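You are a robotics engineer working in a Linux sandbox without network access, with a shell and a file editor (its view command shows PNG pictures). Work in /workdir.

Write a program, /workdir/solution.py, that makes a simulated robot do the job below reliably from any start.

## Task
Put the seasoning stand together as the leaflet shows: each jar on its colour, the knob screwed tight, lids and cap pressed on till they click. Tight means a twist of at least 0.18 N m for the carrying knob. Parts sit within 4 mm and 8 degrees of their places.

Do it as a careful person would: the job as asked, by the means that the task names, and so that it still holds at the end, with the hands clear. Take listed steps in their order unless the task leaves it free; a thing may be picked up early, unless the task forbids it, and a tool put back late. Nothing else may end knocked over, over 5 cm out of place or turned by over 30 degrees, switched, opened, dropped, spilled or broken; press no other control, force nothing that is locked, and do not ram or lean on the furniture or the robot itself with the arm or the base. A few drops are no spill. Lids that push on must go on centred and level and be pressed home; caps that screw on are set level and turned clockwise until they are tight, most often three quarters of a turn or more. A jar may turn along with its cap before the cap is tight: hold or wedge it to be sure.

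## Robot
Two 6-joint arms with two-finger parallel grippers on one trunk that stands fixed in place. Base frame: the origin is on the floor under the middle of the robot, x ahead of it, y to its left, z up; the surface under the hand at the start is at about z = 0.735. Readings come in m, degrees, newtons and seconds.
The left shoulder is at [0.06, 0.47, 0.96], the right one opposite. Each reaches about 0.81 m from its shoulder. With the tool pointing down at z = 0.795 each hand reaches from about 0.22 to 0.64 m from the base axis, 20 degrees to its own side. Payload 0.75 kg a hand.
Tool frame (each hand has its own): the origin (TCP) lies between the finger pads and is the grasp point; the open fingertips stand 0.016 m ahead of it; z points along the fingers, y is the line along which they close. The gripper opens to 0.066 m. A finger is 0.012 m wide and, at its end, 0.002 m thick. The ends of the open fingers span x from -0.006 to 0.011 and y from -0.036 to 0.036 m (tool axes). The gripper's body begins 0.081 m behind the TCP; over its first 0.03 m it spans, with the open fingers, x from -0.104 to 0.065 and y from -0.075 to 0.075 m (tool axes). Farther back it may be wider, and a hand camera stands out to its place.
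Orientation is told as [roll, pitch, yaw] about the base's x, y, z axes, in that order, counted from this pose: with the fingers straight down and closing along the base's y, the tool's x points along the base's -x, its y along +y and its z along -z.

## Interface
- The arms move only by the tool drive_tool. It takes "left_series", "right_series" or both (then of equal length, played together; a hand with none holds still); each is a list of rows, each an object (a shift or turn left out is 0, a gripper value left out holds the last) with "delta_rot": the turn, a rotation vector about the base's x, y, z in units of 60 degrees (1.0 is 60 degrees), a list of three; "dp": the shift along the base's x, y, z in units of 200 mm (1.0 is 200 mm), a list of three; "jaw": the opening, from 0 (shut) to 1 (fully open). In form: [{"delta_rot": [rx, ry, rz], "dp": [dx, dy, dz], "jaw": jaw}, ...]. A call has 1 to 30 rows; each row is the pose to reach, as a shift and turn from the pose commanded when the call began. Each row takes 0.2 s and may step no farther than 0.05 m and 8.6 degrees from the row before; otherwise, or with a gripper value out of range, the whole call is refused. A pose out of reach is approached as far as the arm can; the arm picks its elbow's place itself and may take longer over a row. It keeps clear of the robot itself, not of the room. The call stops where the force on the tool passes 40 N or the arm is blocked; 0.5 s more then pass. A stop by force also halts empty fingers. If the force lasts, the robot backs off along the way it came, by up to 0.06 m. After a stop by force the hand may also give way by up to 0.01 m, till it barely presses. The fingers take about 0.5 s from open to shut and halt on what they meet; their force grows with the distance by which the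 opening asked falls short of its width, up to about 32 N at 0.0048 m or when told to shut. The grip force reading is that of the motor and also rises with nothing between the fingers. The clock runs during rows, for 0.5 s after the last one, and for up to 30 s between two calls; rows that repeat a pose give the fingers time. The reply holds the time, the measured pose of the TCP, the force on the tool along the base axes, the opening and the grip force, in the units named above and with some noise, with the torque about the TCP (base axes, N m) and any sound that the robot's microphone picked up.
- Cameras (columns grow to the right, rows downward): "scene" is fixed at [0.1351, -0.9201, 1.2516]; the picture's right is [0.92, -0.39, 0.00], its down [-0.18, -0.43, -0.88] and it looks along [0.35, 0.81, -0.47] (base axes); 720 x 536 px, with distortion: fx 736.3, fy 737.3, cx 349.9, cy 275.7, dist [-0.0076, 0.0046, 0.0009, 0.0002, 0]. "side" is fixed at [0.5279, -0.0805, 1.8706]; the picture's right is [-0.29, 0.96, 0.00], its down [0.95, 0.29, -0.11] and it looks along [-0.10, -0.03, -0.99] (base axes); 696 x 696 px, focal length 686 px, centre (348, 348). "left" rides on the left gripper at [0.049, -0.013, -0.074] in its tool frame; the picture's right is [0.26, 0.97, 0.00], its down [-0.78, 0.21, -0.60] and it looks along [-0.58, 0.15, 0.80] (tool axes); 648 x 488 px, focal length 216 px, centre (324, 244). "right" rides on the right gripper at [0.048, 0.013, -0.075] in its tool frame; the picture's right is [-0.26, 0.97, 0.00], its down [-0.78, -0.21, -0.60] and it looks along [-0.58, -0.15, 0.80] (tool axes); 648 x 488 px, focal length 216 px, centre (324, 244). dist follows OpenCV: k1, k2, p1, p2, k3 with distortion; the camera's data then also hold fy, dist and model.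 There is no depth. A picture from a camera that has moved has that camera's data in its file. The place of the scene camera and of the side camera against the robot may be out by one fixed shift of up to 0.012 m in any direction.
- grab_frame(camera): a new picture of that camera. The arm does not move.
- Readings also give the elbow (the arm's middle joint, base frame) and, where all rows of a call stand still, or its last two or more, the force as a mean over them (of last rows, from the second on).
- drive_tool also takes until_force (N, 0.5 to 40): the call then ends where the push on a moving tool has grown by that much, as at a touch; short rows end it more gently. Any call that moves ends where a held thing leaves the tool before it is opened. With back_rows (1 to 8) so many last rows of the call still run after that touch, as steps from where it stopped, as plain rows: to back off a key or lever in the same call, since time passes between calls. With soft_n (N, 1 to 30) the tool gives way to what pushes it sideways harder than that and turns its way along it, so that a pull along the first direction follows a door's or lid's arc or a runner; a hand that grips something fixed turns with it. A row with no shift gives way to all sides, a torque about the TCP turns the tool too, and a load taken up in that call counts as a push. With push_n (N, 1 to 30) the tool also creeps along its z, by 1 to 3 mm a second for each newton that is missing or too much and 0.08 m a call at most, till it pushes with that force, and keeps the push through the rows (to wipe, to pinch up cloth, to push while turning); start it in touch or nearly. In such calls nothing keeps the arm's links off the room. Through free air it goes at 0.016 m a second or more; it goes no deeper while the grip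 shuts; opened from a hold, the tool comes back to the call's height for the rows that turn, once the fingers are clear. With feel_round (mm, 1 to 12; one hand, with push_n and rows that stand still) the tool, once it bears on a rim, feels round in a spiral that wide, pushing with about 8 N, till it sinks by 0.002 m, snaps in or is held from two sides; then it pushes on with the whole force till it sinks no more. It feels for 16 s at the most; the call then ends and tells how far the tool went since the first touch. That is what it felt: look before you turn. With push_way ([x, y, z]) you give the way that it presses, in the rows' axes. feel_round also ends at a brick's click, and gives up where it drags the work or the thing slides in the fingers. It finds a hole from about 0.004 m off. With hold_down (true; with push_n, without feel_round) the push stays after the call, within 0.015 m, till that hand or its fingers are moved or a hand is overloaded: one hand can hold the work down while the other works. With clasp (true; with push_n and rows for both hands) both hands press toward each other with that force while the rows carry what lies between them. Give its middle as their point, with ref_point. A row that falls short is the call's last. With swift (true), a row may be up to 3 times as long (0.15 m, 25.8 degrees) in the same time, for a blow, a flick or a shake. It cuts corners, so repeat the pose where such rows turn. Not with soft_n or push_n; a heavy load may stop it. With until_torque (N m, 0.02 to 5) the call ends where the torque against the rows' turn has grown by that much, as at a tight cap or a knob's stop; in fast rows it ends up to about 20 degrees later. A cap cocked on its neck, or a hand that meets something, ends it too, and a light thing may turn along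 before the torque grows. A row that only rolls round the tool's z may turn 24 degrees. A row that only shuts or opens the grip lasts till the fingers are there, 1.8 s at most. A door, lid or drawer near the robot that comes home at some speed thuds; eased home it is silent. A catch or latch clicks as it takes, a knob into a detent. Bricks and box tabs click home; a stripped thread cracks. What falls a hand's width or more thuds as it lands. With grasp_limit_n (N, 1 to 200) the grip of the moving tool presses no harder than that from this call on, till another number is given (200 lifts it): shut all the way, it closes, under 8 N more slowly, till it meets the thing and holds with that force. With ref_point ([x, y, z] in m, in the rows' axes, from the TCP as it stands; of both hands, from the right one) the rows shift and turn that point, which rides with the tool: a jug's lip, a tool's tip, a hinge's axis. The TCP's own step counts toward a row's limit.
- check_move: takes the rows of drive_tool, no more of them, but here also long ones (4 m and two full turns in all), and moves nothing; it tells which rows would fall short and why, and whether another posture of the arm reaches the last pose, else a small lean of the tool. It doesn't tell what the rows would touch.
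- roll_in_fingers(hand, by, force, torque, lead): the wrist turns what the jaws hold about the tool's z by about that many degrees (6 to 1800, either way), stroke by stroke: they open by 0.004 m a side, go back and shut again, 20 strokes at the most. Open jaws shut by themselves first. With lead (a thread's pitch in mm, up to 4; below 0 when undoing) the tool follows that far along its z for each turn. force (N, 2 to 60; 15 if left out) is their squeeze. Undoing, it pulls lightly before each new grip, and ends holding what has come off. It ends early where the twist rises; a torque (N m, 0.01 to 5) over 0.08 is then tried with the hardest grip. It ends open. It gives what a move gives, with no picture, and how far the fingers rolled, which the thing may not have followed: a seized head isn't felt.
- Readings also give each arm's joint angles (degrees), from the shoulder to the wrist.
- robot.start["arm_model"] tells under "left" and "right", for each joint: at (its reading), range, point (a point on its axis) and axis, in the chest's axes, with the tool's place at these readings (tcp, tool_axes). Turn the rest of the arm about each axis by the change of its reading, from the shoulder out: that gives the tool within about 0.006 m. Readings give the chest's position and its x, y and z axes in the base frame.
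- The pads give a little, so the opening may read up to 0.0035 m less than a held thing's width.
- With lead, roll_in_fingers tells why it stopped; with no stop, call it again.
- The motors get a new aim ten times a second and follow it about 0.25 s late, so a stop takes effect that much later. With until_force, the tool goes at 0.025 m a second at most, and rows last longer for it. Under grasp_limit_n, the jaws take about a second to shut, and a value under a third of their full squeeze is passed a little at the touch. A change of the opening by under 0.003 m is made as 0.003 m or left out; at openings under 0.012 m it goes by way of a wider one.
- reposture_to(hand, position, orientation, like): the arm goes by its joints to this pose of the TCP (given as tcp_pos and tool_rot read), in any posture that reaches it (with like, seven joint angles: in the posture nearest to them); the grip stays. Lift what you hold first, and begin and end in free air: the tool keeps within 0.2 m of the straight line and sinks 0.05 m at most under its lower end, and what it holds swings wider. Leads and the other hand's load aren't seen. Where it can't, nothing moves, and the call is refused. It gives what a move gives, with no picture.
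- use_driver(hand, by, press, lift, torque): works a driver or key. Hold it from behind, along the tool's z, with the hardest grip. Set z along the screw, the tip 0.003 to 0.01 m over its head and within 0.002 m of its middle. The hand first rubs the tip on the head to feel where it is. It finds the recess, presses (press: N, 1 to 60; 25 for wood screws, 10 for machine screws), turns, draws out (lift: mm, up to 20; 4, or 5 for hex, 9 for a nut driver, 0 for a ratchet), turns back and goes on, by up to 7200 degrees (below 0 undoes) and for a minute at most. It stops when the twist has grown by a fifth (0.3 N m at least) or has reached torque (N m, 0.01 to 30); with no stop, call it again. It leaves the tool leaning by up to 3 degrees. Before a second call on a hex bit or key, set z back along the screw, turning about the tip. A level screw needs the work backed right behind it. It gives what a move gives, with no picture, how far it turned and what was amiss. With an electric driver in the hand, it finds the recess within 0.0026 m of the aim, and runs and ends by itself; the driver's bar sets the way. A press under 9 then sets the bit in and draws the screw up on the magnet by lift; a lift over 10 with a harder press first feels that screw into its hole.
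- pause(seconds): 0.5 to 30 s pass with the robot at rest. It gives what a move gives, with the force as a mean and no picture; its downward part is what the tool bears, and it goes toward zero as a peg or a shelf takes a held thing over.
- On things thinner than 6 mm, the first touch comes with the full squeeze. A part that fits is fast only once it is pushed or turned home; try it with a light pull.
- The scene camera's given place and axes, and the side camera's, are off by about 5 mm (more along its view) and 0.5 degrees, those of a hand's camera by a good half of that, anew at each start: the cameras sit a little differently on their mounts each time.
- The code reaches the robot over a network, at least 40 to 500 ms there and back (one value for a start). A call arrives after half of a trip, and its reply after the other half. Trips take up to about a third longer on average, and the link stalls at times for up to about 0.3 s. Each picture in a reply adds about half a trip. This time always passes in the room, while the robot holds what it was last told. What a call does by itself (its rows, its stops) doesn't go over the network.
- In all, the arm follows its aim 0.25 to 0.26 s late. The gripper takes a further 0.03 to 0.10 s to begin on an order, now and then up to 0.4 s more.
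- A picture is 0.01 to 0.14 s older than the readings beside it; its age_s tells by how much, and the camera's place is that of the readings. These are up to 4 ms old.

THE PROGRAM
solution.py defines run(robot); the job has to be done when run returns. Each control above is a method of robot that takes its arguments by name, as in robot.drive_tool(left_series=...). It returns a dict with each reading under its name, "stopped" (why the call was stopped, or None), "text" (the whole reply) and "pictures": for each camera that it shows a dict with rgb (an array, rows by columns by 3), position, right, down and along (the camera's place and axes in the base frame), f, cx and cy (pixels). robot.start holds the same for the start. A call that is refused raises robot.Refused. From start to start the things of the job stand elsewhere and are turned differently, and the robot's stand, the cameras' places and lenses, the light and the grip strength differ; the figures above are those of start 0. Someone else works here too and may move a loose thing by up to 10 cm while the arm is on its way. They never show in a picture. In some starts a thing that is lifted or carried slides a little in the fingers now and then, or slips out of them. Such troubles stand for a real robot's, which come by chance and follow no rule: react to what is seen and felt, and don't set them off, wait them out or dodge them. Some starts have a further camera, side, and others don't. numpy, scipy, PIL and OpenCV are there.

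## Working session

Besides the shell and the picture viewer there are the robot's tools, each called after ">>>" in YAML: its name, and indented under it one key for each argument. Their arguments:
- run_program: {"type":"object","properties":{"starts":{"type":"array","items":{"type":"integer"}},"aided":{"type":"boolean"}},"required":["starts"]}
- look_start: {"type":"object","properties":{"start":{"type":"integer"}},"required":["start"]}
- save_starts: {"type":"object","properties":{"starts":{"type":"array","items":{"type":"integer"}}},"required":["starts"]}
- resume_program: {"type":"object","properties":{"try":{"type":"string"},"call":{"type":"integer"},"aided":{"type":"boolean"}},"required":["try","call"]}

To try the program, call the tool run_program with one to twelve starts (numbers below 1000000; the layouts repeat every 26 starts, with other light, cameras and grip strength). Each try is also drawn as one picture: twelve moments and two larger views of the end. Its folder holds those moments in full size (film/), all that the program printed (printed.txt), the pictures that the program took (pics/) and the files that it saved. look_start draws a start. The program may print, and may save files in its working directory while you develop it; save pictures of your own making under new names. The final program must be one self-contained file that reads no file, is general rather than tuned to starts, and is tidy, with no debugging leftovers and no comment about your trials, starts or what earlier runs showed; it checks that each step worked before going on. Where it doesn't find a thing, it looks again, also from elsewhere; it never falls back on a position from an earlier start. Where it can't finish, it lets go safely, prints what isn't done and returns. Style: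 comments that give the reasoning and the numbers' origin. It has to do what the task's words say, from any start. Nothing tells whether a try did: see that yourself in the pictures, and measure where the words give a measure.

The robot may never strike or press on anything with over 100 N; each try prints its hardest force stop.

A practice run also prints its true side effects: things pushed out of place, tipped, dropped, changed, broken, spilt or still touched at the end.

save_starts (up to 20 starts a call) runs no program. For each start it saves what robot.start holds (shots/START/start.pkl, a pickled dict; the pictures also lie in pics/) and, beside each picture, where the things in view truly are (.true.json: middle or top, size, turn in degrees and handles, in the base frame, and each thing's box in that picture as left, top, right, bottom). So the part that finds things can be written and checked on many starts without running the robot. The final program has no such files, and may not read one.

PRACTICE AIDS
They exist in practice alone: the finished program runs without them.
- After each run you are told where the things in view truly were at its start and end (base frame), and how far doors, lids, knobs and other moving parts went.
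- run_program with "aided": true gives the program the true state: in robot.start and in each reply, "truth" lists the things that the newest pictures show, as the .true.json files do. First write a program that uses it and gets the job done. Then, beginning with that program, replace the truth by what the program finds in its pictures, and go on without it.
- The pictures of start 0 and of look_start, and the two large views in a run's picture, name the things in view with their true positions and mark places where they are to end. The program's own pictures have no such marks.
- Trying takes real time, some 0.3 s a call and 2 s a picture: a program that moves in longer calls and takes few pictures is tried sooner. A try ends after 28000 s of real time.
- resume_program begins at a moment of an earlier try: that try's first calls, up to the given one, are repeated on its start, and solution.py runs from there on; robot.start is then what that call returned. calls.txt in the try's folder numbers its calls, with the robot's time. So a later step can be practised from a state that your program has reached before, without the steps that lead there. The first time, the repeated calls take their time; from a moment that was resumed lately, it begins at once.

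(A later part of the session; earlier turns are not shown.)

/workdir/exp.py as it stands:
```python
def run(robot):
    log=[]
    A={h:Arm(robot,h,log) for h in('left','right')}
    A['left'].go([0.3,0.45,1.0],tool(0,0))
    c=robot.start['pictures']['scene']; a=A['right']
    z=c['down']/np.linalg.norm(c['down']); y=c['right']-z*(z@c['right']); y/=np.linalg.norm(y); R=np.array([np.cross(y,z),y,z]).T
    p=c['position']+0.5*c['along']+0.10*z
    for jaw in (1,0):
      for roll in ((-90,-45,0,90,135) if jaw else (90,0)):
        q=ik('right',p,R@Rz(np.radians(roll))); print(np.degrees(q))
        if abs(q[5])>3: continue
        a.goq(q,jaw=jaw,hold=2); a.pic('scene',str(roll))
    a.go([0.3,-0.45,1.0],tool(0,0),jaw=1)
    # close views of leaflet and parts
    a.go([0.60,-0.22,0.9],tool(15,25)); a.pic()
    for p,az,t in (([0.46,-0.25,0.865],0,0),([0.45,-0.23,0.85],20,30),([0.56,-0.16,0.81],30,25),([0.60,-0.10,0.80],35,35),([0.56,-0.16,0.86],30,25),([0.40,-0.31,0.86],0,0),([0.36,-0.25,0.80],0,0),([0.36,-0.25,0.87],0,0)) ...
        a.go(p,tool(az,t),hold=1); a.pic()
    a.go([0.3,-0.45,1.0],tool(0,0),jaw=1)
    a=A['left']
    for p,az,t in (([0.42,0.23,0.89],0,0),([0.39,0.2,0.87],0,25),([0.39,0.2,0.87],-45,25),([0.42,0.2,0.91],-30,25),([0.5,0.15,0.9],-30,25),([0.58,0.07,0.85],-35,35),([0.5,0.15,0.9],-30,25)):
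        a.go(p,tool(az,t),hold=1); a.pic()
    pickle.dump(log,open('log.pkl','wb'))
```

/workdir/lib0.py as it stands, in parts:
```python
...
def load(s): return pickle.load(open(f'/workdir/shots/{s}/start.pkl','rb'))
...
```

View /workdir/v/a.png

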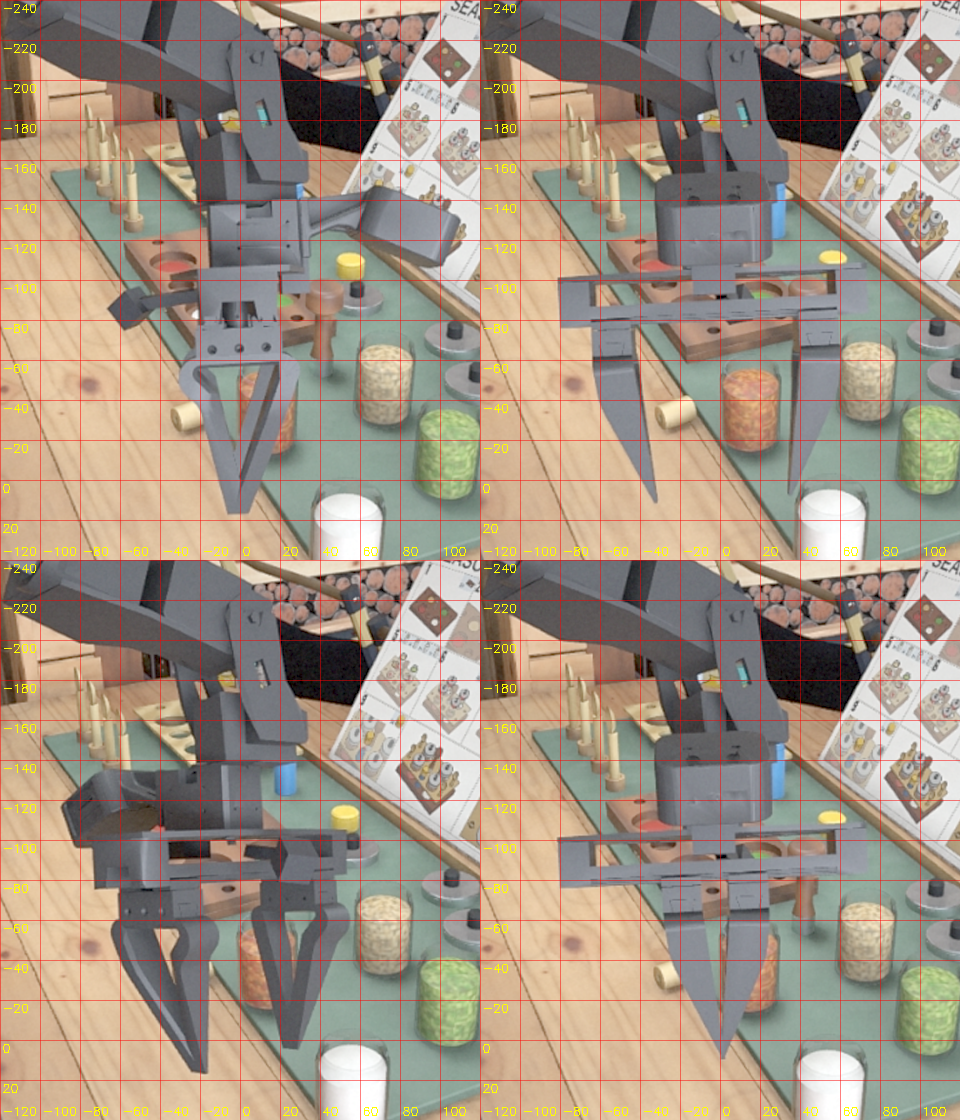

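View /workdir/v/b.png

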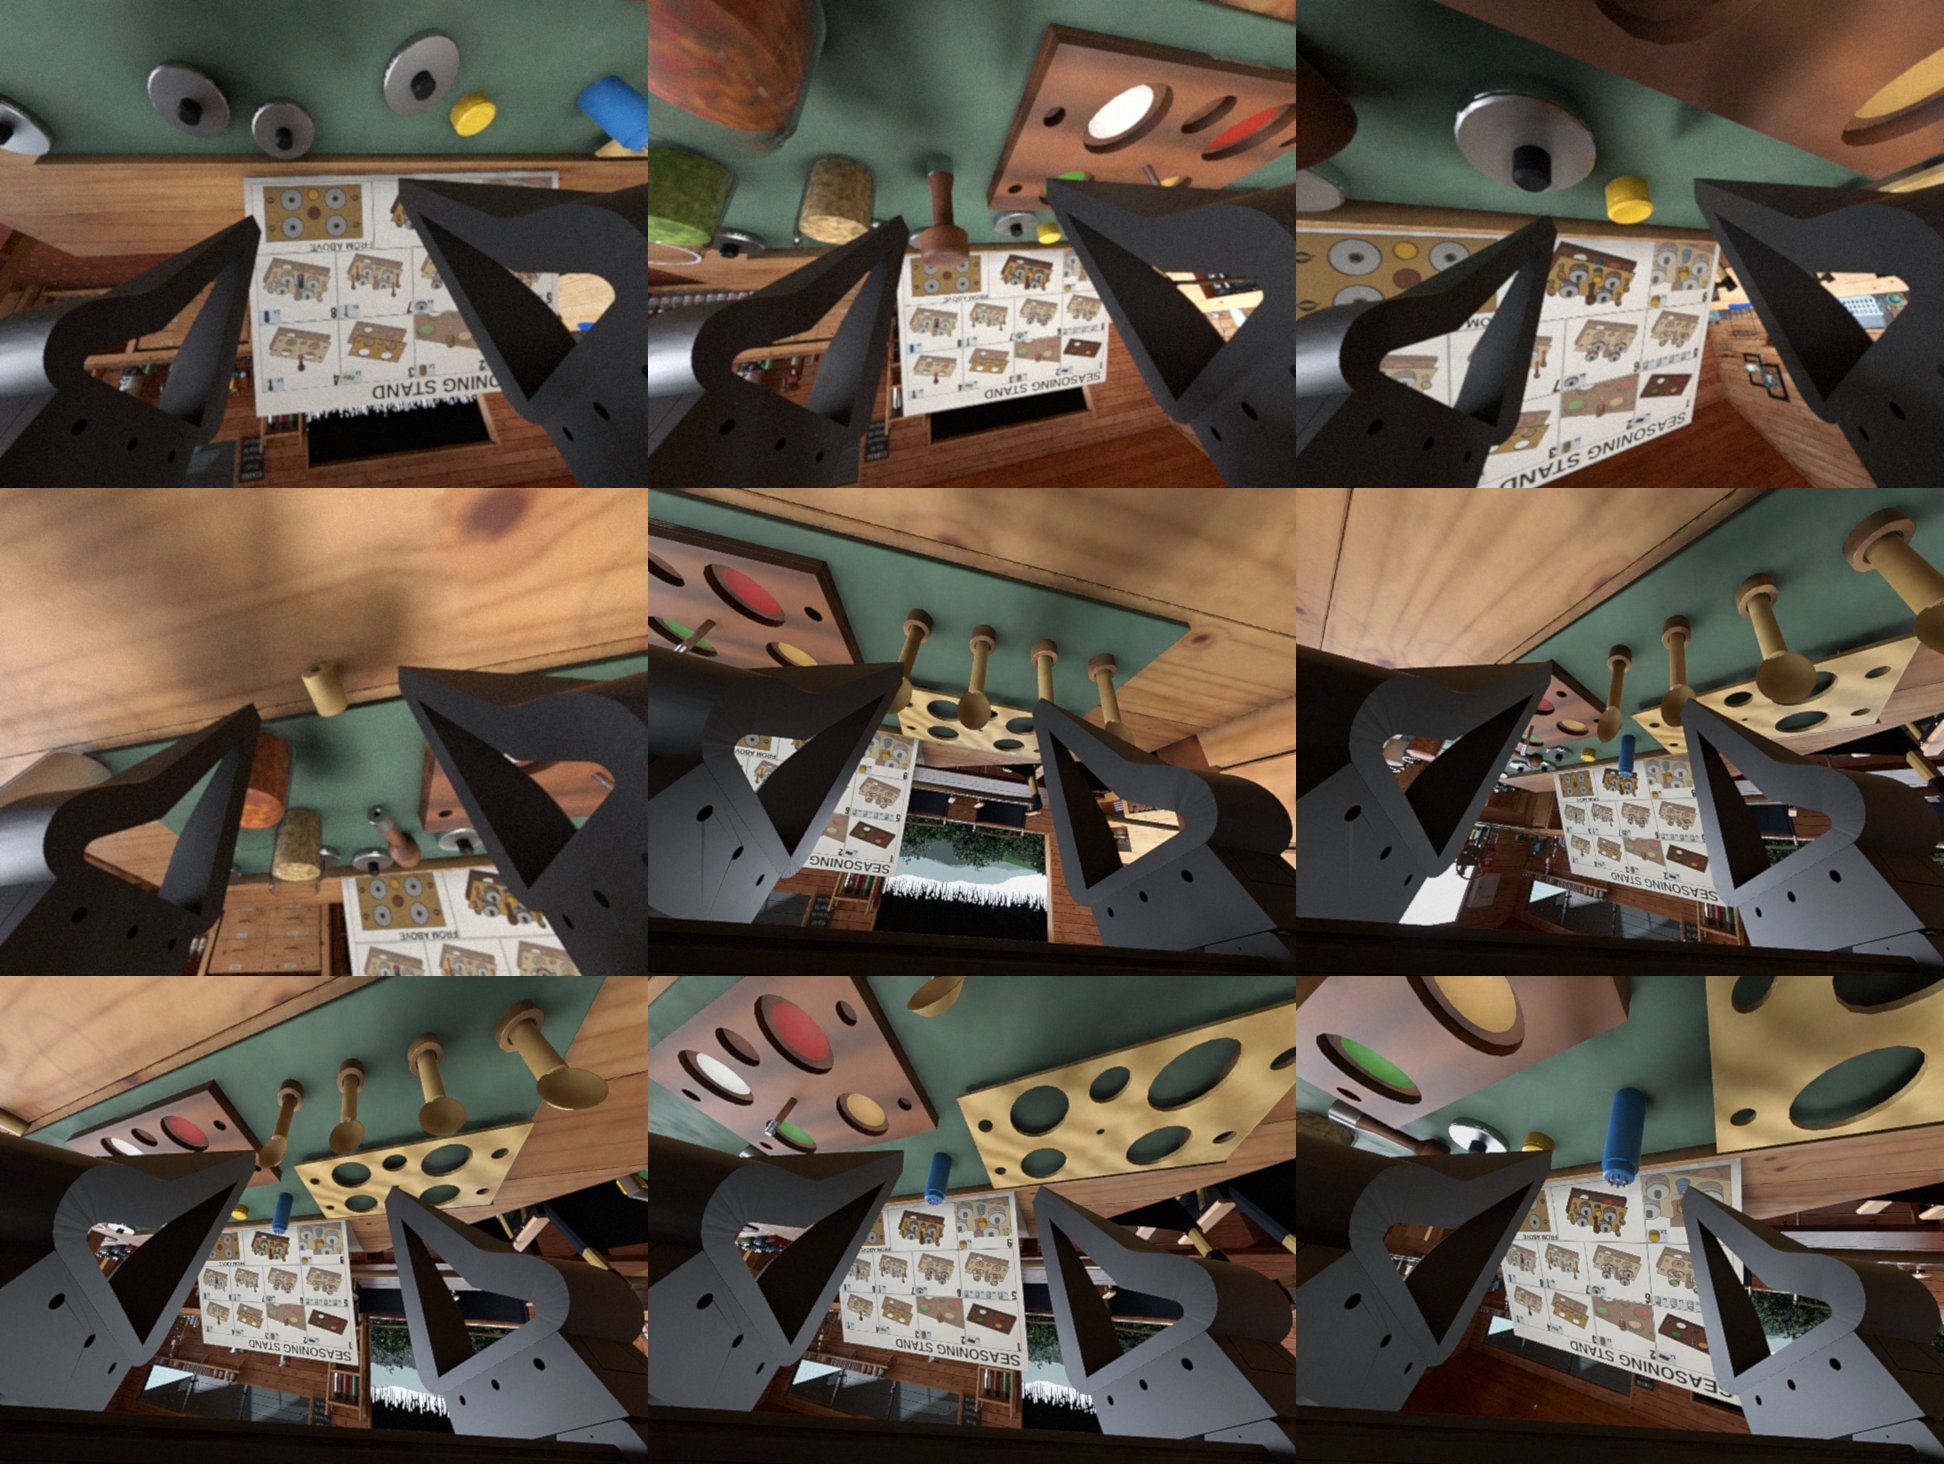

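```bash
mkdir -p /workdir/src; cd /workdir; cat > src/a_geom.py <<'E'
import cv2
import numpy as np
from scipy import ndimage
from scipy.spatial import ConvexHull
from scipy.spatial.transform import Rotation

MM = 0.001
DEG = np.pi / 180
UP = np.array([0.0, 0.0, 1.0])


# ---------------------------------------------------------------- poses (4 x 4 matrices)

def frame(rot=None, pos=None):
    pose = np.eye(4)
    if rot is not None:
        pose[:3, :3] = rot
    if pos is not None:
        pose[:3, 3] = pos
    return pose


def shift(x=0.0, y=0.0, z=0.0):
    return frame(pos=[x, y, z])


def inverse(pose):
    return frame(pose[:3, :3].T, -pose[:3, :3].T @ pose[:3, 3])


def apply(pose, points):
    return np.asarray(points) @ pose[:3, :3].T + pose[:3, 3]


def unit(v):
    return v / (np.linalg.norm(v, axis=-1, keepdims=True) + 1e-12)


def turn(vector):
    return cv2.Rodrigues(np.asarray(vector, float))[0]


def turn_of(rot):
    return Rotation.from_matrix(rot).as_rotvec()


def rot_y(a):
    c, s = np.cos(a), np.sin(a)
    return np.array([[c, 0, s], [0, 1.0, 0], [-s, 0, c]])


def rot_z(a):
    c, s = np.cos(a), np.sin(a)
    return np.array([[c, -s, 0], [s, c, 0], [0, 0, 1.0]])


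def wrap(a):
    return (a + np.pi) % (2 * np.pi) - np.pi


def angle_between(a, b):
    return np.arctan2(np.linalg.norm(np.cross(a, b)), np.dot(a, b))


def swing(a, b):
    """The shortest rotation that takes direction a to direction b."""
    return turn(unit(np.cross(a, b) + [1e-9, 0, 0]) * angle_between(a, b))


def nudge(step, pivot):
    """The motion that turns by step[3:] about a pivot and shifts it by step[:3]."""
    rot = turn(step[3:])
    return frame(rot, pivot + step[:3] - rot @ pivot)


def difference(goal, pose):
    """Shift of the origin and rotation vector that take pose to goal."""
    return np.r_[goal[:3, 3] - pose[:3, 3], turn_of(goal[:3, :3] @ pose[:3, :3].T)]


def spread(shifts, turns, axes=np.eye(3)):
    """A 6 x 6 covariance from standard deviations along and about the given axes."""
    root = np.kron(np.eye(2), axes) * np.r_[np.ones(3) * shifts, np.ones(3) * turns]
    return root @ root.T


def repivot(cov, old, new):
    """The same uncertainty of a rigid motion, told about another pivot."""
    carry = np.eye(6)
    carry[:3, 3:] = np.cross(np.eye(3), new - old).T
    return carry @ cov @ carry.T


# ---------------------------------------------------------------- shapes
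# Each shape can tell its edges (for the cameras), which lines of sight it blocks, and how far
# points are from it (for keeping clear). Edges are rows of point and step to the next point.

EDGE_STEP = 1.0 * MM


def circle(x, y, z, radius):
    count = max(16, int(2 * np.pi * radius / EDGE_STEP))
    a = np.arange(count) * 2 * np.pi / count
    step = 2 * np.pi * radius / count
    return np.c_[x + radius * np.cos(a), y + radius * np.sin(a), z + 0 * a,
                 -step * np.sin(a), step * np.cos(a), 0 * a]


def line(a, b):
    a, b = np.asarray(a, float), np.asarray(b, float)
    count = max(2, int(np.linalg.norm(b - a) / EDGE_STEP))
    return np.c_[a + np.outer(np.arange(count) + 0.5, b - a) / count, np.tile((b - a) / count, (count, 1))]


def z_span(points, ray, low, high):
    """The stretch of each ray (0 at the point, 1 at the eye) that lies between two heights."""
    rise = np.where(np.abs(ray[:, 2]) < 1e-9, 1e-9, ray[:, 2])
    a, b = (low - points[:, 2]) / rise, (high - points[:, 2]) / rise
    return np.maximum(np.minimum(a, b), 0), np.minimum(np.maximum(a, b), 1)


class Lathe:
    """A turned solid, from its profile of (radius, height) in mm, and the rings that show on it."""

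    def __init__(self, profile, rings, centre=(0, 0), squash=1.0):
        self.profile = np.array(profile, float) * MM
        self.rings = np.vstack([np.zeros((0, 6))] + [circle(0, 0, z * MM, r * MM) for r, z in rings])
        self.centre = np.r_[centre, 0] * MM
        self.scale = np.array([squash, 1, 1])
        self.bands = [(a, b) for a, b in zip(self.profile, self.profile[1:]) if b[1] > a[1]]

    def edges(self, eye):
        eye = (eye - self.centre) / self.scale
        found, away, bearing = [self.rings], np.hypot(eye[0], eye[1]), np.arctan2(eye[1], eye[0])
        for (r0, z0), (r1, z1) in self.bands:
            cosine = (r0 + (r1 - r0) * (eye[2] - z0) / (z1 - z0)) / max(away, 1e-6)
            if abs(cosine) < 1:
                for a in bearing + np.arccos(cosine) * np.array([-1, 1]):
                    c, s = np.cos(a), np.sin(a)
                    found.append(line([r0 * c, r0 * s, z0], [r1 * c, r1 * s, z1]))
        return np.vstack(found) * np.tile(self.scale, 2) + np.r_[self.centre, 0, 0, 0]

    def blocks(self, points, eye, skin):
        points = (points - self.centre) / self.scale
        ray = (eye - self.centre) / self.scale - points
        hit = np.zeros(len(points), bool)
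        for (r0, z0), (r1, z1) in self.bands:
            t0, t1 = z_span(points, ray, z0 + 0.1 * MM, z1 - 0.1 * MM)
            slope = (r1 - r0) / (z1 - z0)
            radius, growth = r0 + skin + slope * (points[:, 2] - z0), slope * ray[:, 2]
            a = ray[:, 0] ** 2 + ray[:, 1] ** 2 - growth ** 2
            b = points[:, 0] * ray[:, 0] + points[:, 1] * ray[:, 1] - radius * growth
            c = points[:, 0] ** 2 + points[:, 1] ** 2 - radius ** 2
            for t in (t0, t1, np.clip(-b / np.where(a > 1e-12, a, 1e-12), t0, t1)):
                hit |= (t0 < t1) & (a * t * t + 2 * b * t + c < 0)
        return hit

    def distance(self, points):
        points = points - self.centre
        r, z = np.hypot(points[..., 0], points[..., 1]), points[..., 2]
        best = np.inf
        for (r0, z0), (r1, z1) in self.bands:
            side = r - np.interp(z, [z0, z1], [r0, r1])
            end = np.maximum(z0 - z, z - z1)
            best = np.minimum(best, np.where((side > 0) & (end > 0), np.hypot(side, end), np.maximum(side, end)))
        return best

    def skin(self):
        """Points on the surface."""
        heights = [(r, z) for (r0, z0), (r1, z1) in self.bands
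                   for r, z in np.linspace([r0, z0], [r1, z1], 2 + int((z1 - z0) / (12 * MM)))]
        a = np.arange(12) * np.pi / 6
        return np.vstack([np.c_[r * np.cos(a), r * np.sin(a), z + 0 * a] for r, z in heights]) * self.scale + self.centre


class Slab:
    """A board (lowest and highest corner, mm) with round holes (x, y, radius, height of the floor)."""

    def __init__(self, low, high, holes=(), discs=(), foot=True):
        self.low, self.high = np.array(low, float) * MM, np.array(high, float) * MM
        self.holes = np.array(holes, float).reshape(-1, 4) * MM
        (x0, y0, z0), (x1, y1, z1) = self.low, self.high
        corners = [(x0, y0), (x1, y0), (x1, y1), (x0, y1), (x0, y0)]
        found = [line([*a, z], [*b, z]) for a, b in zip(corners, corners[1:]) for z in (z1, z0)[:1 + foot]]
        found += [circle(x, y, z, r) for x, y, r, floor in self.holes for z in (z1, floor)]
        found += [circle(*np.array([x, y, z, r]) * MM) for x, y, r, z in discs]
        self.lines = np.vstack(found)

    def edges(self, eye):
        return self.lines

    def blocks(self, points, eye, skin):
        ray = eye - points
        ray = np.where(np.abs(ray) < 1e-9, 1e-9, ray)
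        grow = np.array([skin, skin, -0.1 * MM])
        a, b = (self.low - grow - points) / ray, (self.high + grow - points) / ray
        t0, t1 = np.maximum(np.minimum(a, b).max(1), 0), np.minimum(np.maximum(a, b).min(1), 1)
        hit = t0 < t1
        enter, leave = points + t0[:, None] * ray, points + t1[:, None] * ray
        for x, y, r, floor in self.holes:
            hit &= ~((np.hypot(*(enter[:, :2] - [x, y]).T) < r - skin) & (enter[:, 2] > floor - 0.5 * MM)
                     & (np.hypot(*(leave[:, :2] - [x, y]).T) < r - skin))
        return hit

    def distance(self, points):
        beyond = np.maximum(self.low - points, points - self.high)
        best = np.linalg.norm(np.maximum(beyond, 0), axis=-1) + np.minimum(beyond.max(-1), 0)
        for x, y, r, floor in self.holes:
            inside = r - np.hypot(points[..., 0] - x, points[..., 1] - y)
            best = np.maximum(best, np.minimum(inside, points[..., 2] - floor) if floor > self.low[2] else inside)
        return best

    def skin(self):
        return self.lines[::15, :3]


class Hull:
    """A convex piece of the gripper, from its corners in mm."""

    def __init__(self, corners):
        self.corners = np.array(corners, float) * MM
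        self.faces = np.unique(ConvexHull(self.corners).equations.round(7), axis=0)

    def blocks(self, points, eye, skin):
        outside = points @ self.faces[:, :3].T + self.faces[:, 3] - skin
        rate = (eye - points) @ self.faces[:, :3].T
        t = -outside / np.where(np.abs(rate) < 1e-12, 1e-12, rate)
        return np.where(rate < 0, t, 0).max(1).clip(0) < np.where(rate >= 0, t, 1).min(1).clip(None, 1)

    def distance(self, points):
        return (points @ self.faces[:, :3].T + self.faces[:, 3]).max(-1)
E
cat > dev.py <<'E'
import pickle,sys,glob
for f in sorted(glob.glob('/workdir/src/[a-y]_*.py')): exec(compile(open(f).read(),f,'exec'))
np.set_printoptions(linewidth=200,suppress=True,precision=2)
E
cat > src/c_see.py <<'E'


# ---------------------------------------------------------------- fitting edges

class View:
    """A picture, with the pose of its camera (columns: right, down, along) as far as it is known."""

    def __init__(self, picture):
        rgb = np.ascontiguousarray(picture["rgb"])
        self.f, self.centre = picture["f"], np.array([picture["cx"], picture["cy"]]) - 0.5
        axes = np.array([picture["right"], picture["down"], picture["along"]], float).T
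        self.pose = frame(Rotation.from_matrix(axes).as_matrix(), picture["position"])
        self.rgb, self.size = rgb, np.array(rgb.shape[1::-1])
        self.smooth = cv2.GaussianBlur(rgb.astype(np.float32), (0, 0), 0.6)
        self.cov = np.zeros((6, 6))

    @property
    def eye(self):
        return self.pose[:3, 3]

    def project(self, points):
        local = (points - self.eye) @ self.pose[:3, :3]
        return self.f * local[..., :2] / np.maximum(local[..., 2:], 1e-4) + self.centre

    def rays(self, pixels):
        flat = (np.asarray(pixels, float) - self.centre) / self.f
        return np.concatenate([flat, np.ones_like(flat[..., :1])], -1) @ self.pose[:3, :3].T

    def on_plane(self, pixels, height):
        rays = self.rays(pixels)
        return self.eye + rays * (height - self.eye[2]) / np.minimum(rays[..., 2:], -1e-6)

    def inside(self, pixels, margin=3):
        return np.all((pixels > margin) & (pixels < self.size - 1 - margin), axis=-1)

    def sample(self, image, pixels):
        pixels = pixels.astype(np.float32)
        return cv2.remap(image, pixels[..., 0], pixels[..., 1], cv2.INTER_LINEAR, borderMode=cv2.BORDER_REPLICATE)


def hidden(points, eye, solids, skin):
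    """Which points lie behind one of the solids, a list of (shape, pose), each grown by skin."""
    out = np.zeros(len(points), bool)
    for shape, pose in solids:
        back = inverse(pose)
        out |= shape.blocks(apply(back, points), apply(back, eye), skin)
    return out


def visible_edges(view, solids, covers, spacing=3.0, most=700):
    """Points and unit tangents on the edges of solids that the camera sees past the covers."""
    rows = []
    for shape, pose in solids:
        local = shape.edges(apply(inverse(pose), view.eye))
        rows.append(np.c_[apply(pose, local[:, :3]), local[:, 3:] @ pose[:3, :3].T])
    rows = np.vstack(rows)
    pixels = view.project(rows[:, :3])
    keep = view.inside(pixels)
    rows, pixels = rows[keep], pixels[keep]
    run = np.cumsum(np.linalg.norm(view.project(rows[:, :3] + rows[:, 3:]) - pixels, axis=1))
    if len(rows):
        rows = rows[np.diff(np.floor(run / max(spacing, run[-1] / (2 * most))), prepend=-1) > 0]
    rows = rows[~hidden(rows[:, :3], view.eye, solids, -0.3 * MM)]
    rows = rows[~hidden(rows[:, :3], view.eye, covers, 1.0 * MM)]
    return rows[:, :3], unit(rows[:, 3:])


class Profiles:
    """How strongly the picture shows an edge at each offset across each expected edge point."""
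    STEP = 0.5

    def __init__(self, view, points, tangents, pivot, reach):
        self.pixels = view.project(points)
        along = unit(view.project(points + 1e-4 * tangents) - self.pixels)
        self.normals = along[:, ::-1] * [1, -1]
        local = (points - view.eye) @ view.pose[:3, :3]
        pull = np.c_[self.normals, -(self.normals * local[:, :2]).sum(1) / local[:, 2]] * view.f / local[:, 2:]
        pull = pull @ view.pose[:3, :3].T
        self.rates = np.c_[pull, np.cross(points - pivot, pull)]  # pixels across the edge per unit of motion
        self.offsets = np.arange(-reach - 2, reach + 2.1, self.STEP)
        grid = self.pixels[:, None] + self.offsets[:, None] * self.normals[:, None]
        colour = sum(view.sample(view.smooth, grid + k * along[:, None]) for k in (-1.2, 0, 1.2)) / 3
        slope = ndimage.gaussian_filter1d(colour, 1.4, axis=1, order=1) / self.STEP
        # Contrast is judged against the local brightness, so that edges count alike in light and shade.
        # Its peak is found without that division, which would pull it to the darker side.
        self.size = np.linalg.norm(slope, axis=2)
        level = ndimage.uniform_filter1d(colour.mean(2), 9, axis=1) + 25
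        self.strength = 1 - np.exp(-(self.size / level / 0.055) ** 2)
        middle = self.size[:, 1:-1]
        self.peaks = np.pad((middle >= self.size[:, :-2]) & (middle > self.size[:, 2:]), ((0, 0), (1, 1)))
        bend = np.minimum(self.size[:, :-2] - 2 * middle + self.size[:, 2:], -1e-9)
        fine = np.pad(((self.size[:, :-2] - self.size[:, 2:]) / (2 * bend)).clip(-1, 1), ((0, 0), (1, 1)))
        self.places = self.offsets + fine * self.STEP

    def table(self, blur):
        """Closeness to a strong edge for every offset."""
        ticks = self.peaks * self.strength
        width = int(3 * blur / self.STEP)
        fall = -0.5 * (np.arange(-width, width + 1) * self.STEP / blur) ** 2
        return np.exp(ndimage.grey_dilation(np.log(ticks + 1e-3), structure=fall[None], mode="constant", cval=-7))

    def search(self, mean, cov, rng, tries=600):
        """The motion that lays most points on edges: random tries, narrowed round the best ones."""
        weight = np.linalg.inv(cov + 1e-14 * np.eye(6))
        base = np.arange(len(self.rates))[:, None] * len(self.offsets)
        best, scatter = mean[None], cov
        for _ in range(7):
            sigma = np.sqrt(np.median(np.einsum("ij,jk,ik->i", self.rates, scatter, self.rates)))
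            table = self.table(np.clip(0.35 * sigma, 0.8, 4)).ravel()
            steps = best[rng.integers(len(best), size=tries)]
            steps = np.vstack([best, steps + rng.multivariate_normal(np.zeros(6), scatter, tries, method="eigh")])
            index = ((self.rates @ steps.T - self.offsets[0]) / self.STEP + 0.5).astype(int)
            score = table[base + index.clip(0, len(self.offsets) - 1)].sum(0)
            score -= 0.004 * len(base) * np.einsum("ij,jk,ik->i", steps - mean, weight, steps - mean)
            best = steps[np.argsort(-score)[:12]]
            scatter = 0.3 * scatter + 0.15 * np.cov(best.T)
            if sigma < 0.8:
                break
        return best[0]

    def solve(self, step, mean, cov):
        """Robust least squares on the nearest edges; gives the motion, its covariance and each point's match."""
        weight = np.linalg.inv(cov + 1e-14 * np.eye(6))
        rows = np.arange(len(self.rates))
        for width in (1.6, 1.2, 0.9, 0.7, 0.7, 0.7):
            miss = self.places - (self.rates @ step)[:, None]
            liking = self.peaks * self.strength * np.exp(-0.5 * (miss / (1.4 * width)) ** 2)
            pick = liking.argmax(1)
            match = liking[rows, pick]
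            # Neighbouring points share their errors, so each counts as if it were good to 1 px only.
            normal = (self.rates.T * match) @ self.rates + weight
            step = np.linalg.solve(normal, self.rates.T @ (match * self.places[rows, pick]) + weight @ mean)
        return step, np.linalg.inv(normal), match


def fit(view, solids, covers, cov, pivot, rng, start=None):
    """The rigid motion (about pivot, with prior cov) that lays the solids' edges on the picture's.

    Gives the motion, its covariance, the share of the edge points that found an edge, and their number.
    """
    motion = np.eye(4) if start is None else start
    left, match = cov, np.zeros(0)
    for lap in range(3):
        points, tangents = visible_edges(view, [(s, motion @ p) for s, p in solids], covers)
        if len(points) < 8:
            return np.eye(4), cov, 0.0, 0
        here = apply(motion, pivot)
        mean = np.r_[pivot - here, -turn_of(motion[:3, :3])]
        if lap == 0:
            rates = Profiles(view, points, tangents, here, 0).rates
            sigma = np.sqrt(np.percentile(np.einsum("ij,jk,ik->i", rates, cov, rates), 80))
        reach = np.clip(3 * sigma * (1, 0.3, 0)[lap], 3, 45).round()
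        profiles = Profiles(view, points, tangents, here, reach)
        step = profiles.search(mean, cov, rng) if lap == 0 and sigma > 1 else np.zeros(6)
        step, left, match = profiles.solve(step, mean, cov)
        motion = nudge(step, here) @ motion
    return motion, left, match.mean(), len(match)
E
cat > cal1.py <<'E'
from dev import *
import kin
def mk(v):
    H=[(sx*v['wx'],sy*v['wy']) for sx in(-1,1) for sy in (-1,1)]; S=[(sx*v['sx'],sy*v['sy']) for sx in(-1,1) for sy in (-1,1)]
    base=Slab([-v['bx'],-v['by'],0],[v['bx'],v['by'],v['bh']],[(x,y,v['wr'],v['wf']) for x,y in H]+[(x,y,v['sr'],v['sf']) for x,y in S]+[(v['px'],0,v['pr'],v['pf'])],[(x,y,v['dr'],v['df']) for x,y in H])
    mat=Slab([v['mx0'],v['my0'],-10],[v['mx1'],v['my1'],0],foot=False)
    plate=Slab([-70,-125,0],[70,125,5],[(x,y,v['Wr'],0) for x,y in H]+[(x,y,v['Sr'],0) for x,y in S]+[(v['px'],0,v['Pr'],0),(0,0,v['Cr'],0)])
    stud=Lathe([(v['tr'],v['bh']),(v['tr'],v['th'])],[(v['tr'],v['th'])])
    B=shift(v['X']*MM,v['Y']*MM,0.745)
    return [(base,B),(mat,B),(stud,B),(plate,shift(0.595,0.229,v['pz']*MM))]
V=dict(wx=35,wy=56,sx=35,sy=110,bx=70,by=125,bh=14,wr=26,wf=7,sr=7.5,sf=3,px=-46,pr=14,pf=7,dr=20,df=7.3,mx0=-88,mx1=192,my0=-415,my1=415,Wr=26.5,Sr=7.5,Pr=14.5,Cr=4,tr=3,th=60,X=480,Y=-61,pz=761)
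def fingers(w):
    out=[]
    for s in (-1,1):
        out.append(Hull([(x*sx,s*(w/2/MM+y),z) for x,y0,y1,z in ((7,0,3,17),(31,2,26,-48),(24,4,26,-75)) for y in (y0,y1) for sx in(-1,1)]))
    return out
def draw(view,solids,covers,k=2,im=None,col=(255,0,255)):
    if im is None: im=cv2.resize(view.rgb[...,::-1],None,fx=k,fy=k,interpolation=cv2.INTER_CUBIC)
    P,T=visible_edges(view,solids,covers,most=2000)
    for u in (view.project(P)+0.5)*k-0.5: cv2.circle(im,(int(u[0]*16),int(u[1]*16)),12,col,-1,cv2.LINE_AA,4)
    return im
def views(run):
    out=[]
    for l in pickle.load(open(f'runs/{run}/log.pkl','rb')):
        if l[0]=='pic' and l[1] in('left','right'):
            v=View(l[2]); p,R=kin.pose(l[3],l[1]); v.read=v.pose.copy(); v.mount=inverse(frame(R,p))@v.pose; v.w=l[3][l[1]+'_gripper_width']; v.h=l[1]; v.r=l[3]; v.tag=l[4]; out.append(v)
    return out
def covers(v): 
    T=v.pose@inverse(v.mount); return [(f,T) for f in fingers(v.w)]
if __name__=='__main__':
    import time
    rng=np.random.default_rng(0)
    VS=views('005_start0'); S=mk(V); ims=[]
    for v in VS[:6]+VS[40:43]:
        t=time.time()
        for k in (1,0.3):
            m,c,q,n=fit(v,S,covers(v),spread(8*MM*k,3*DEG*k),v.eye.copy(),rng); v.pose=inverse(m)@v.pose
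        d=difference(v.pose,v.read); print(round(q,2),n,d[:3]/MM,d[3:]/DEG,round(time.time()-t,2))
        ims.append(draw(v,S,covers(v),1)[:330])
    cv2.imwrite('v/a.png',np.vstack([np.hstack(ims[i:i+3]) for i in (0,3,6)]))
E
python3 cal1.py
```

```text
0.61 845 [-3.72  2.15  3.14] [-0.83 -1.46  1.71] 0.17
0.69 716 [-4.96  0.08 -7.49] [-1.2  -2.96  1.44] 0.13
0.65 700 [-1.55 -1.38 -6.1 ] [-1.61 -2.33  1.81] 0.11
0.52 890 [ 0.54  3.2  -3.07] [-1.13 -1.18  1.77] 0.16
0.69 701 [-3.21 -0.94 -6.96] [-1.36 -2.72  1.39] 0.12
0.67 966 [-7.04 -3.83 -6.64] [ 0.52 -3.39  0.55] 0.16
0.62 1078 [ -2.31 -12.21   6.41] [ 0.93 -1.57 -1.44] 0.17
0.64 936 [-2.57 -5.18  5.31] [ 1.76 -2.42 -1.2 ] 0.16
0.64 658 [-13.43  -6.49  -8.33] [-0.12 -5.1  -2.39] 0.11
```

View /workdir/v/a.png

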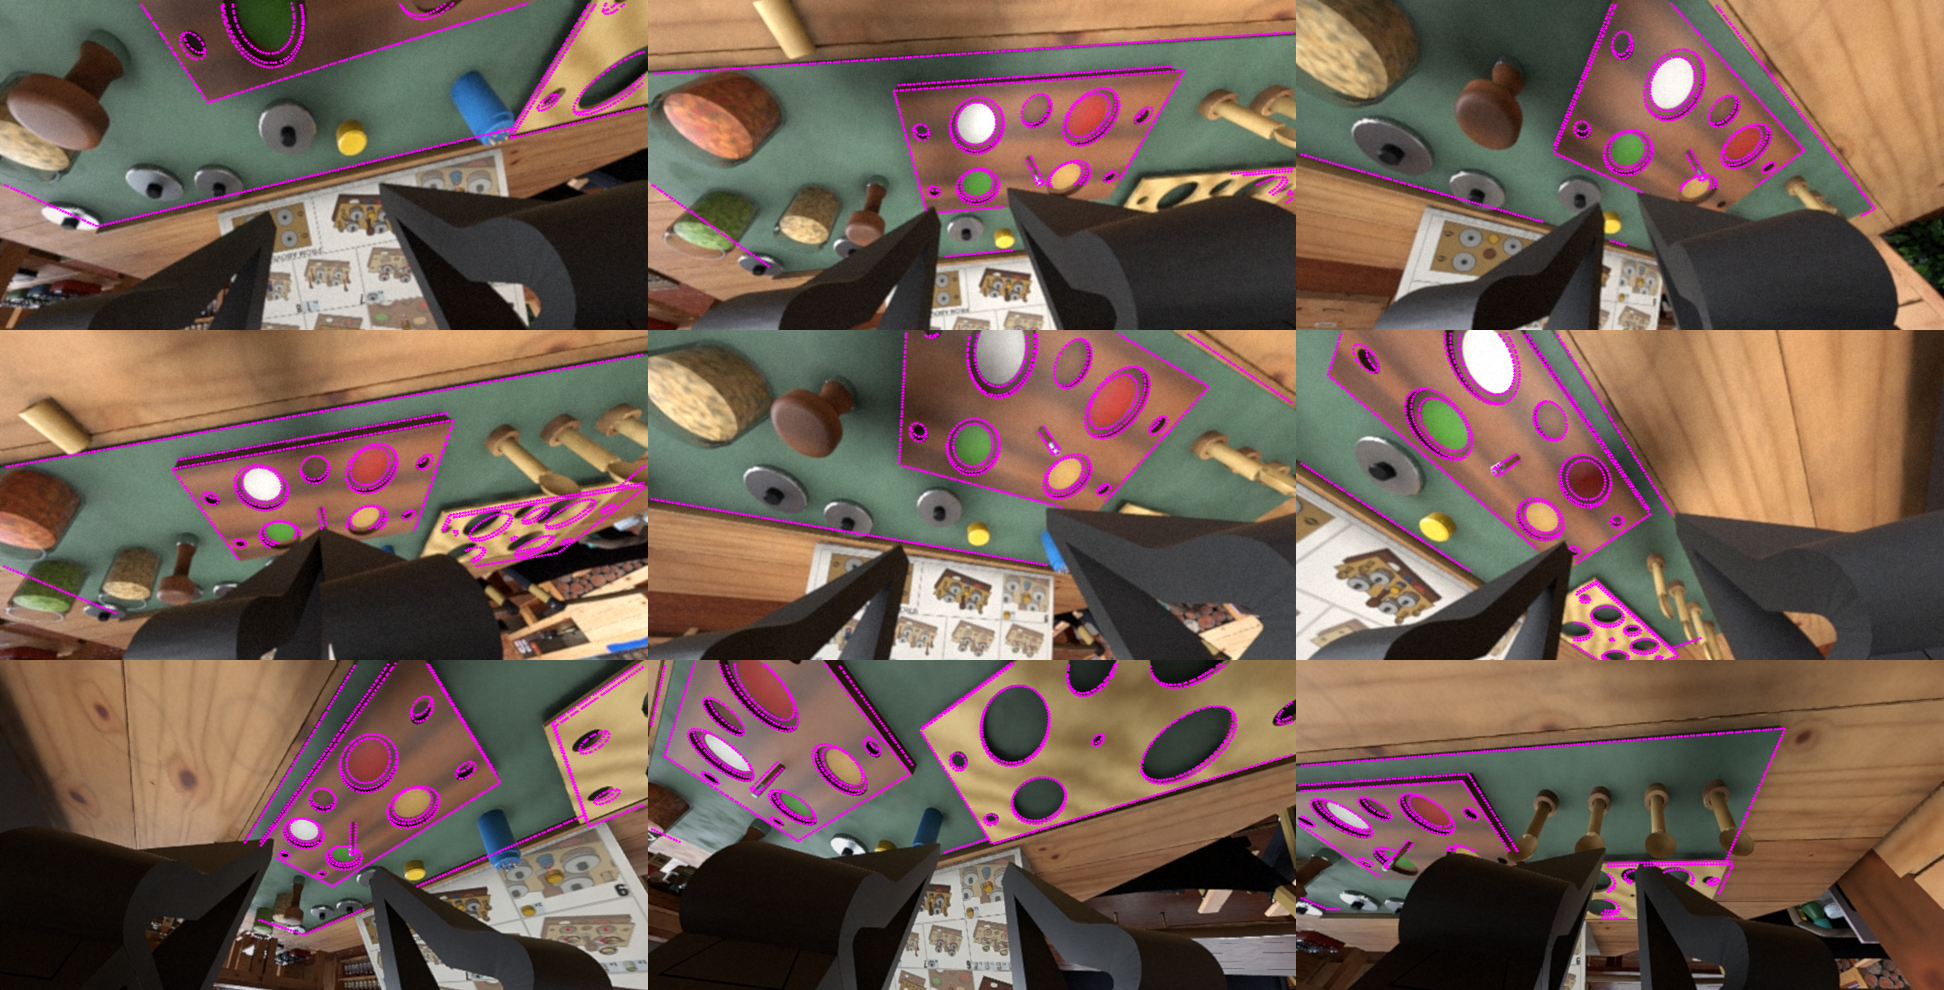

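```bash
cd /workdir; cat > ba.py <<'E'
from cal1 import *
def all_edges(v,S):
    rows=[]
    for shape,pose in S:
        l=shape.edges(apply(inverse(pose),v.eye)); rows.append(np.c_[apply(pose,l[:,:3]),l[:,3:]@pose[:3,:3].T])
    return np.vstack(rows)
def ba(VS,mk,V,free,laps=6,cam=True,extra=lambda v:[],w0=2.0,wmin=0.7,lens=False,cv=covers):
    for lap in range(laps):
        S=mk(V); dS=[mk({**V,k:V[k]+1e-5}) for k in free]; n=len(free)+4
        N=np.eye(n)*0.05; b=np.zeros(n); keep=[]; res=[]
        if not lens: N[-4:,-4:]+=np.eye(4)*1e9
        width=max(wmin,w0*0.75**lap)
        for v in VS:
            E=all_edges(v,S); px=v.project(E[:,:3]); idx=np.flatnonzero(v.inside(px))
            if len(idx)<5: continue
            run=np.cumsum(np.linalg.norm(v.project(E[idx,:3]+E[idx,3:])-px[idx],axis=1)); idx=idx[np.diff(np.floor(run/2.5),prepend=-1)>0]
            idx=idx[~hidden(E[idx,:3],v.eye,S,-0.3*MM)]; idx=idx[~hidden(E[idx,:3],v.eye,cv(v)+extra(v),1*MM)]
            if len(idx)<5: continue
            pr=Profiles(v,E[idx,:3],unit(E[idx,3:]),v.eye,6)
            Jp=[]
            for s in dS:
                E2=all_edges(v,s)
                Jp.append(((E2[idx,:3]-E[idx,:3])/1e-5*pr.rates[:,:3]).sum(1) if len(E2)==len(E) else np.zeros(len(idx)))
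            d=pr.pixels-v.centre
            Jp+=[(d*pr.normals).sum(1)/v.f,pr.normals[:,0],pr.normals[:,1],(d*pr.normals).sum(1)*(d**2).sum(1)/v.f**2*0.01]
            Jp=np.array(Jp).T
            lk=pr.peaks*pr.strength*np.exp(-0.5*(pr.places/(1.4*width))**2); pk=lk.argmax(1); r=np.arange(len(idx)); w=lk[r,pk]; y=pr.places[r,pk]
            res.append((w.mean(),np.sqrt((w*y*y).sum()/w.sum())))
            A=(pr.rates.T*w)@pr.rates+np.linalg.inv(spread(10*MM,3*DEG))*(1 if cam else 1e12); Bm=(pr.rates.T*w)@Jp; a=pr.rates.T@(w*y); Ai=np.linalg.inv(A)
            N+=(Jp.T*w)@Jp-Bm.T@Ai@Bm; b+=Jp.T@(w*y)-Bm.T@Ai@a; keep.append((v,Ai,Bm,a))
        x=np.linalg.solve(N,b)
        for k,d in zip(free,x): V[k]+=d
        for v,Ai,Bm,a in keep:
            v.pose=inverse(nudge(Ai@(a-Bm@x),v.eye))@v.pose; v.f+=x[-4]; v.centre=v.centre+x[-3:-1]
    print(np.mean(res,0),len(res),'lens',VS[0].f,VS[0].centre,x[-1]); sd=np.sqrt(np.diag(np.linalg.inv(N)))
    print(' '.join(f'{k}={V[k]:.2f}({s:.2f})' for k,s in zip(free,sd)))
    return V
def locate(VS,S,rng):
    for v in VS:
        for k in (1,0.3):
            m,c,q,n=fit(v,S,covers(v),spread(8*MM*k,3*DEG*k),v.eye.copy(),rng); v.pose=inverse(m)@v.pose
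        v.q,v.n,v.cov=q,n,c
if __name__=='__main__':
    rng=np.random.default_rng(0)
    VS=[v for r in ('005_start0','005_start8','005_start20') for v in views(r) if v.tag=='rand']
    free=[k for k in V if k not in('pz',)]
    for it in range(2):
        locate(VS,mk(V),rng); print(np.percentile([v.q for v in VS],[5,25,50,75]))
        V=ba([v for v in VS if v.q>0.5],mk,V,free,laps=8)
    pickle.dump(V,open('V.pkl','wb'))
    for h in('left','right'): ba([v for v in VS[:44] if v.q>0.5 and v.h==h],mk,dict(V),[],laps=4,w0=0.8,lens=True)
E
time python3 ba.py
```

```text
[0.54 0.61 0.66 0.7 ]
[0.83 0.41] 131 lens 216.3999997934015 [323.5 243.5] 6.536991692059989e-07
wx=34.92(0.01) wy=55.92(0.01) sx=34.96(0.01) sy=107.85(0.02) bx=69.90(0.01) by=124.92(0.02) bh=18.17(0.03) wr=25.66(0.01) wf=8.72(0.03) sr=6.66(0.01) sf=8.93(0.05) px=-45.91(0.02) pr=13.75(0.01) pf=8.88(0.06) dr=18.89(0.01) df=8.75(0.03) mx0=-87.38(0.02) mx1=195.15(0.05) my0=-419.02(0.20) my1=414.92(0.10) Wr=26.52(0.01) Sr=7.62(0.02) Pr=14.63(0.02) Cr=3.43(0.04) tr=2.90(0.01) th=64.88(0.08) X=482.39(0.02) Y=-55.70(0.04)
[0.79 0.85 0.87 0.9 ]
[0.88 0.34] 132 lens 216.39999923957362 [323.5 243.5] -5.328707488654778e-07
wx=34.93(0.01) wy=55.92(0.01) sx=34.93(0.01) sy=107.85(0.02) bx=69.85(0.01) by=124.83(0.02) bh=19.36(0.02) wr=25.66(0.01) wf=9.91(0.03) sr=6.66(0.01) sf=10.14(0.05) px=-45.92(0.01) pr=13.75(0.01) pf=10.01(0.06) dr=18.89(0.01) df=9.92(0.03) mx0=-87.11(0.02) mx1=195.05(0.05) my0=-416.41(0.18) my1=418.53(0.07) Wr=26.48(0.01) Sr=7.57(0.02) Pr=14.63(0.02) Cr=3.43(0.04) tr=2.94(0.01) th=66.87(0.07) X=482.40(0.02) Y=-55.53(0.04)
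[0.87 0.36] 22 lens 215.11874408189735 [323.48 242.12] 0.0024504277554601227

[0.85 0.39] 22 lens 214.90978637596066 [323.23 241.41] -0.049137310997582735

real	1m22.423s
user	2m40.238s
sys	0m0.733s
```

```bash
cd /workdir; export OMP_NUM_THREADS=1 OPENBLAS_NUM_THREADS=1; cat > ba2.py <<'E'
from ba import *
rng=np.random.default_rng(0)
V=pickle.load(open('V.pkl','rb')); V.update(bh=20,wf=10.5,sf=10.5,pf=10.5,df=10.5,my0=-417,my1=419)
VS=[v for r in ('005_start0','005_start8','005_start20') for v in views(r) if v.tag=='rand']
free=[k for k in V if k not in('pz',)]
locate(VS,mk(V),rng)
for it in range(2): V=ba(VS,mk,V,free,laps=8,w0=2.5,wmin=1.0)
pickle.dump(V,open('V.pkl','wb'))
for k in range(3):
  for h in('left','right'): ba([v for v in VS[44*k:44*k+44] if v.h==h],mk,dict(V),[],laps=6,w0=1.5,wmin=1,lens=True)
S=mk(V)
cv2.imwrite('v/a.png',np.vstack([draw(v,S,covers(v),3)[:800] for v in (VS[1],VS[24])]))
E
time python3 ba2.py
```

```text
[0.92 0.41] 132 lens 216.39999827248226 [323.5 243.5] -1.9084136543990646e-07
wx=34.96(0.01) wy=55.96(0.01) sx=34.95(0.01) sy=107.91(0.02) bx=69.89(0.01) by=124.90(0.02) bh=19.48(0.02) wr=25.67(0.01) wf=10.02(0.03) sr=6.67(0.01) sf=10.23(0.05) px=-45.96(0.01) pr=13.77(0.01) pf=10.15(0.06) dr=18.90(0.01) df=10.02(0.03) mx0=-86.87(0.02) mx1=195.05(0.05) my0=-416.28(0.17) my1=418.68(0.07) Wr=26.49(0.01) Sr=7.61(0.02) Pr=14.63(0.02) Cr=3.46(0.04) tr=2.92(0.01) th=67.06(0.07) X=482.17(0.02) Y=-55.61(0.03)
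[0.92 0.41] 132 lens 216.39999648191656 [323.5 243.5] -1.4541889656443958e-07
wx=34.96(0.01) wy=55.96(0.01) sx=34.95(0.01) sy=107.91(0.02) bx=69.89(0.01) by=124.90(0.02) bh=19.48(0.02) wr=25.67(0.01) wf=10.02(0.03) sr=6.67(0.01) sf=10.23(0.05) px=-45.96(0.01) pr=13.76(0.01) pf=10.15(0.06) dr=18.90(0.01) df=10.02(0.03) mx0=-86.86(0.02) mx1=195.05(0.05) my0=-416.29(0.17) my1=418.66(0.07) Wr=26.49(0.01) Sr=7.61(0.02) Pr=14.63(0.02) Cr=3.45(0.04) tr=2.91(0.01) th=67.28(0.07) X=482.17(0.02) Y=-55.61(0.03)
[0.91 0.45] 22 lens 214.64861679433517 [323.5  241.75] -0.010610096773462587

[0.9  0.45] 22 lens 214.77948285297524 [323.08 241.55] -0.0372469556025374

[0.9  0.47] 22 lens 215.90118754897324 [323.4  243.44] 0.012352519140254863

[0.96 0.31] 22 lens 215.2102479152176 [323.01 242.34] 0.005361274258026622

[0.94 0.36] 22 lens 215.7010377159513 [323.48 243.01] 0.0113773953508937

[0.92 0.39] 22 lens 215.54348665832322 [323.08 242.41] -0.028095648616284125

real	1m15.194s
user	1m14.686s
sys	0m0.772s
```

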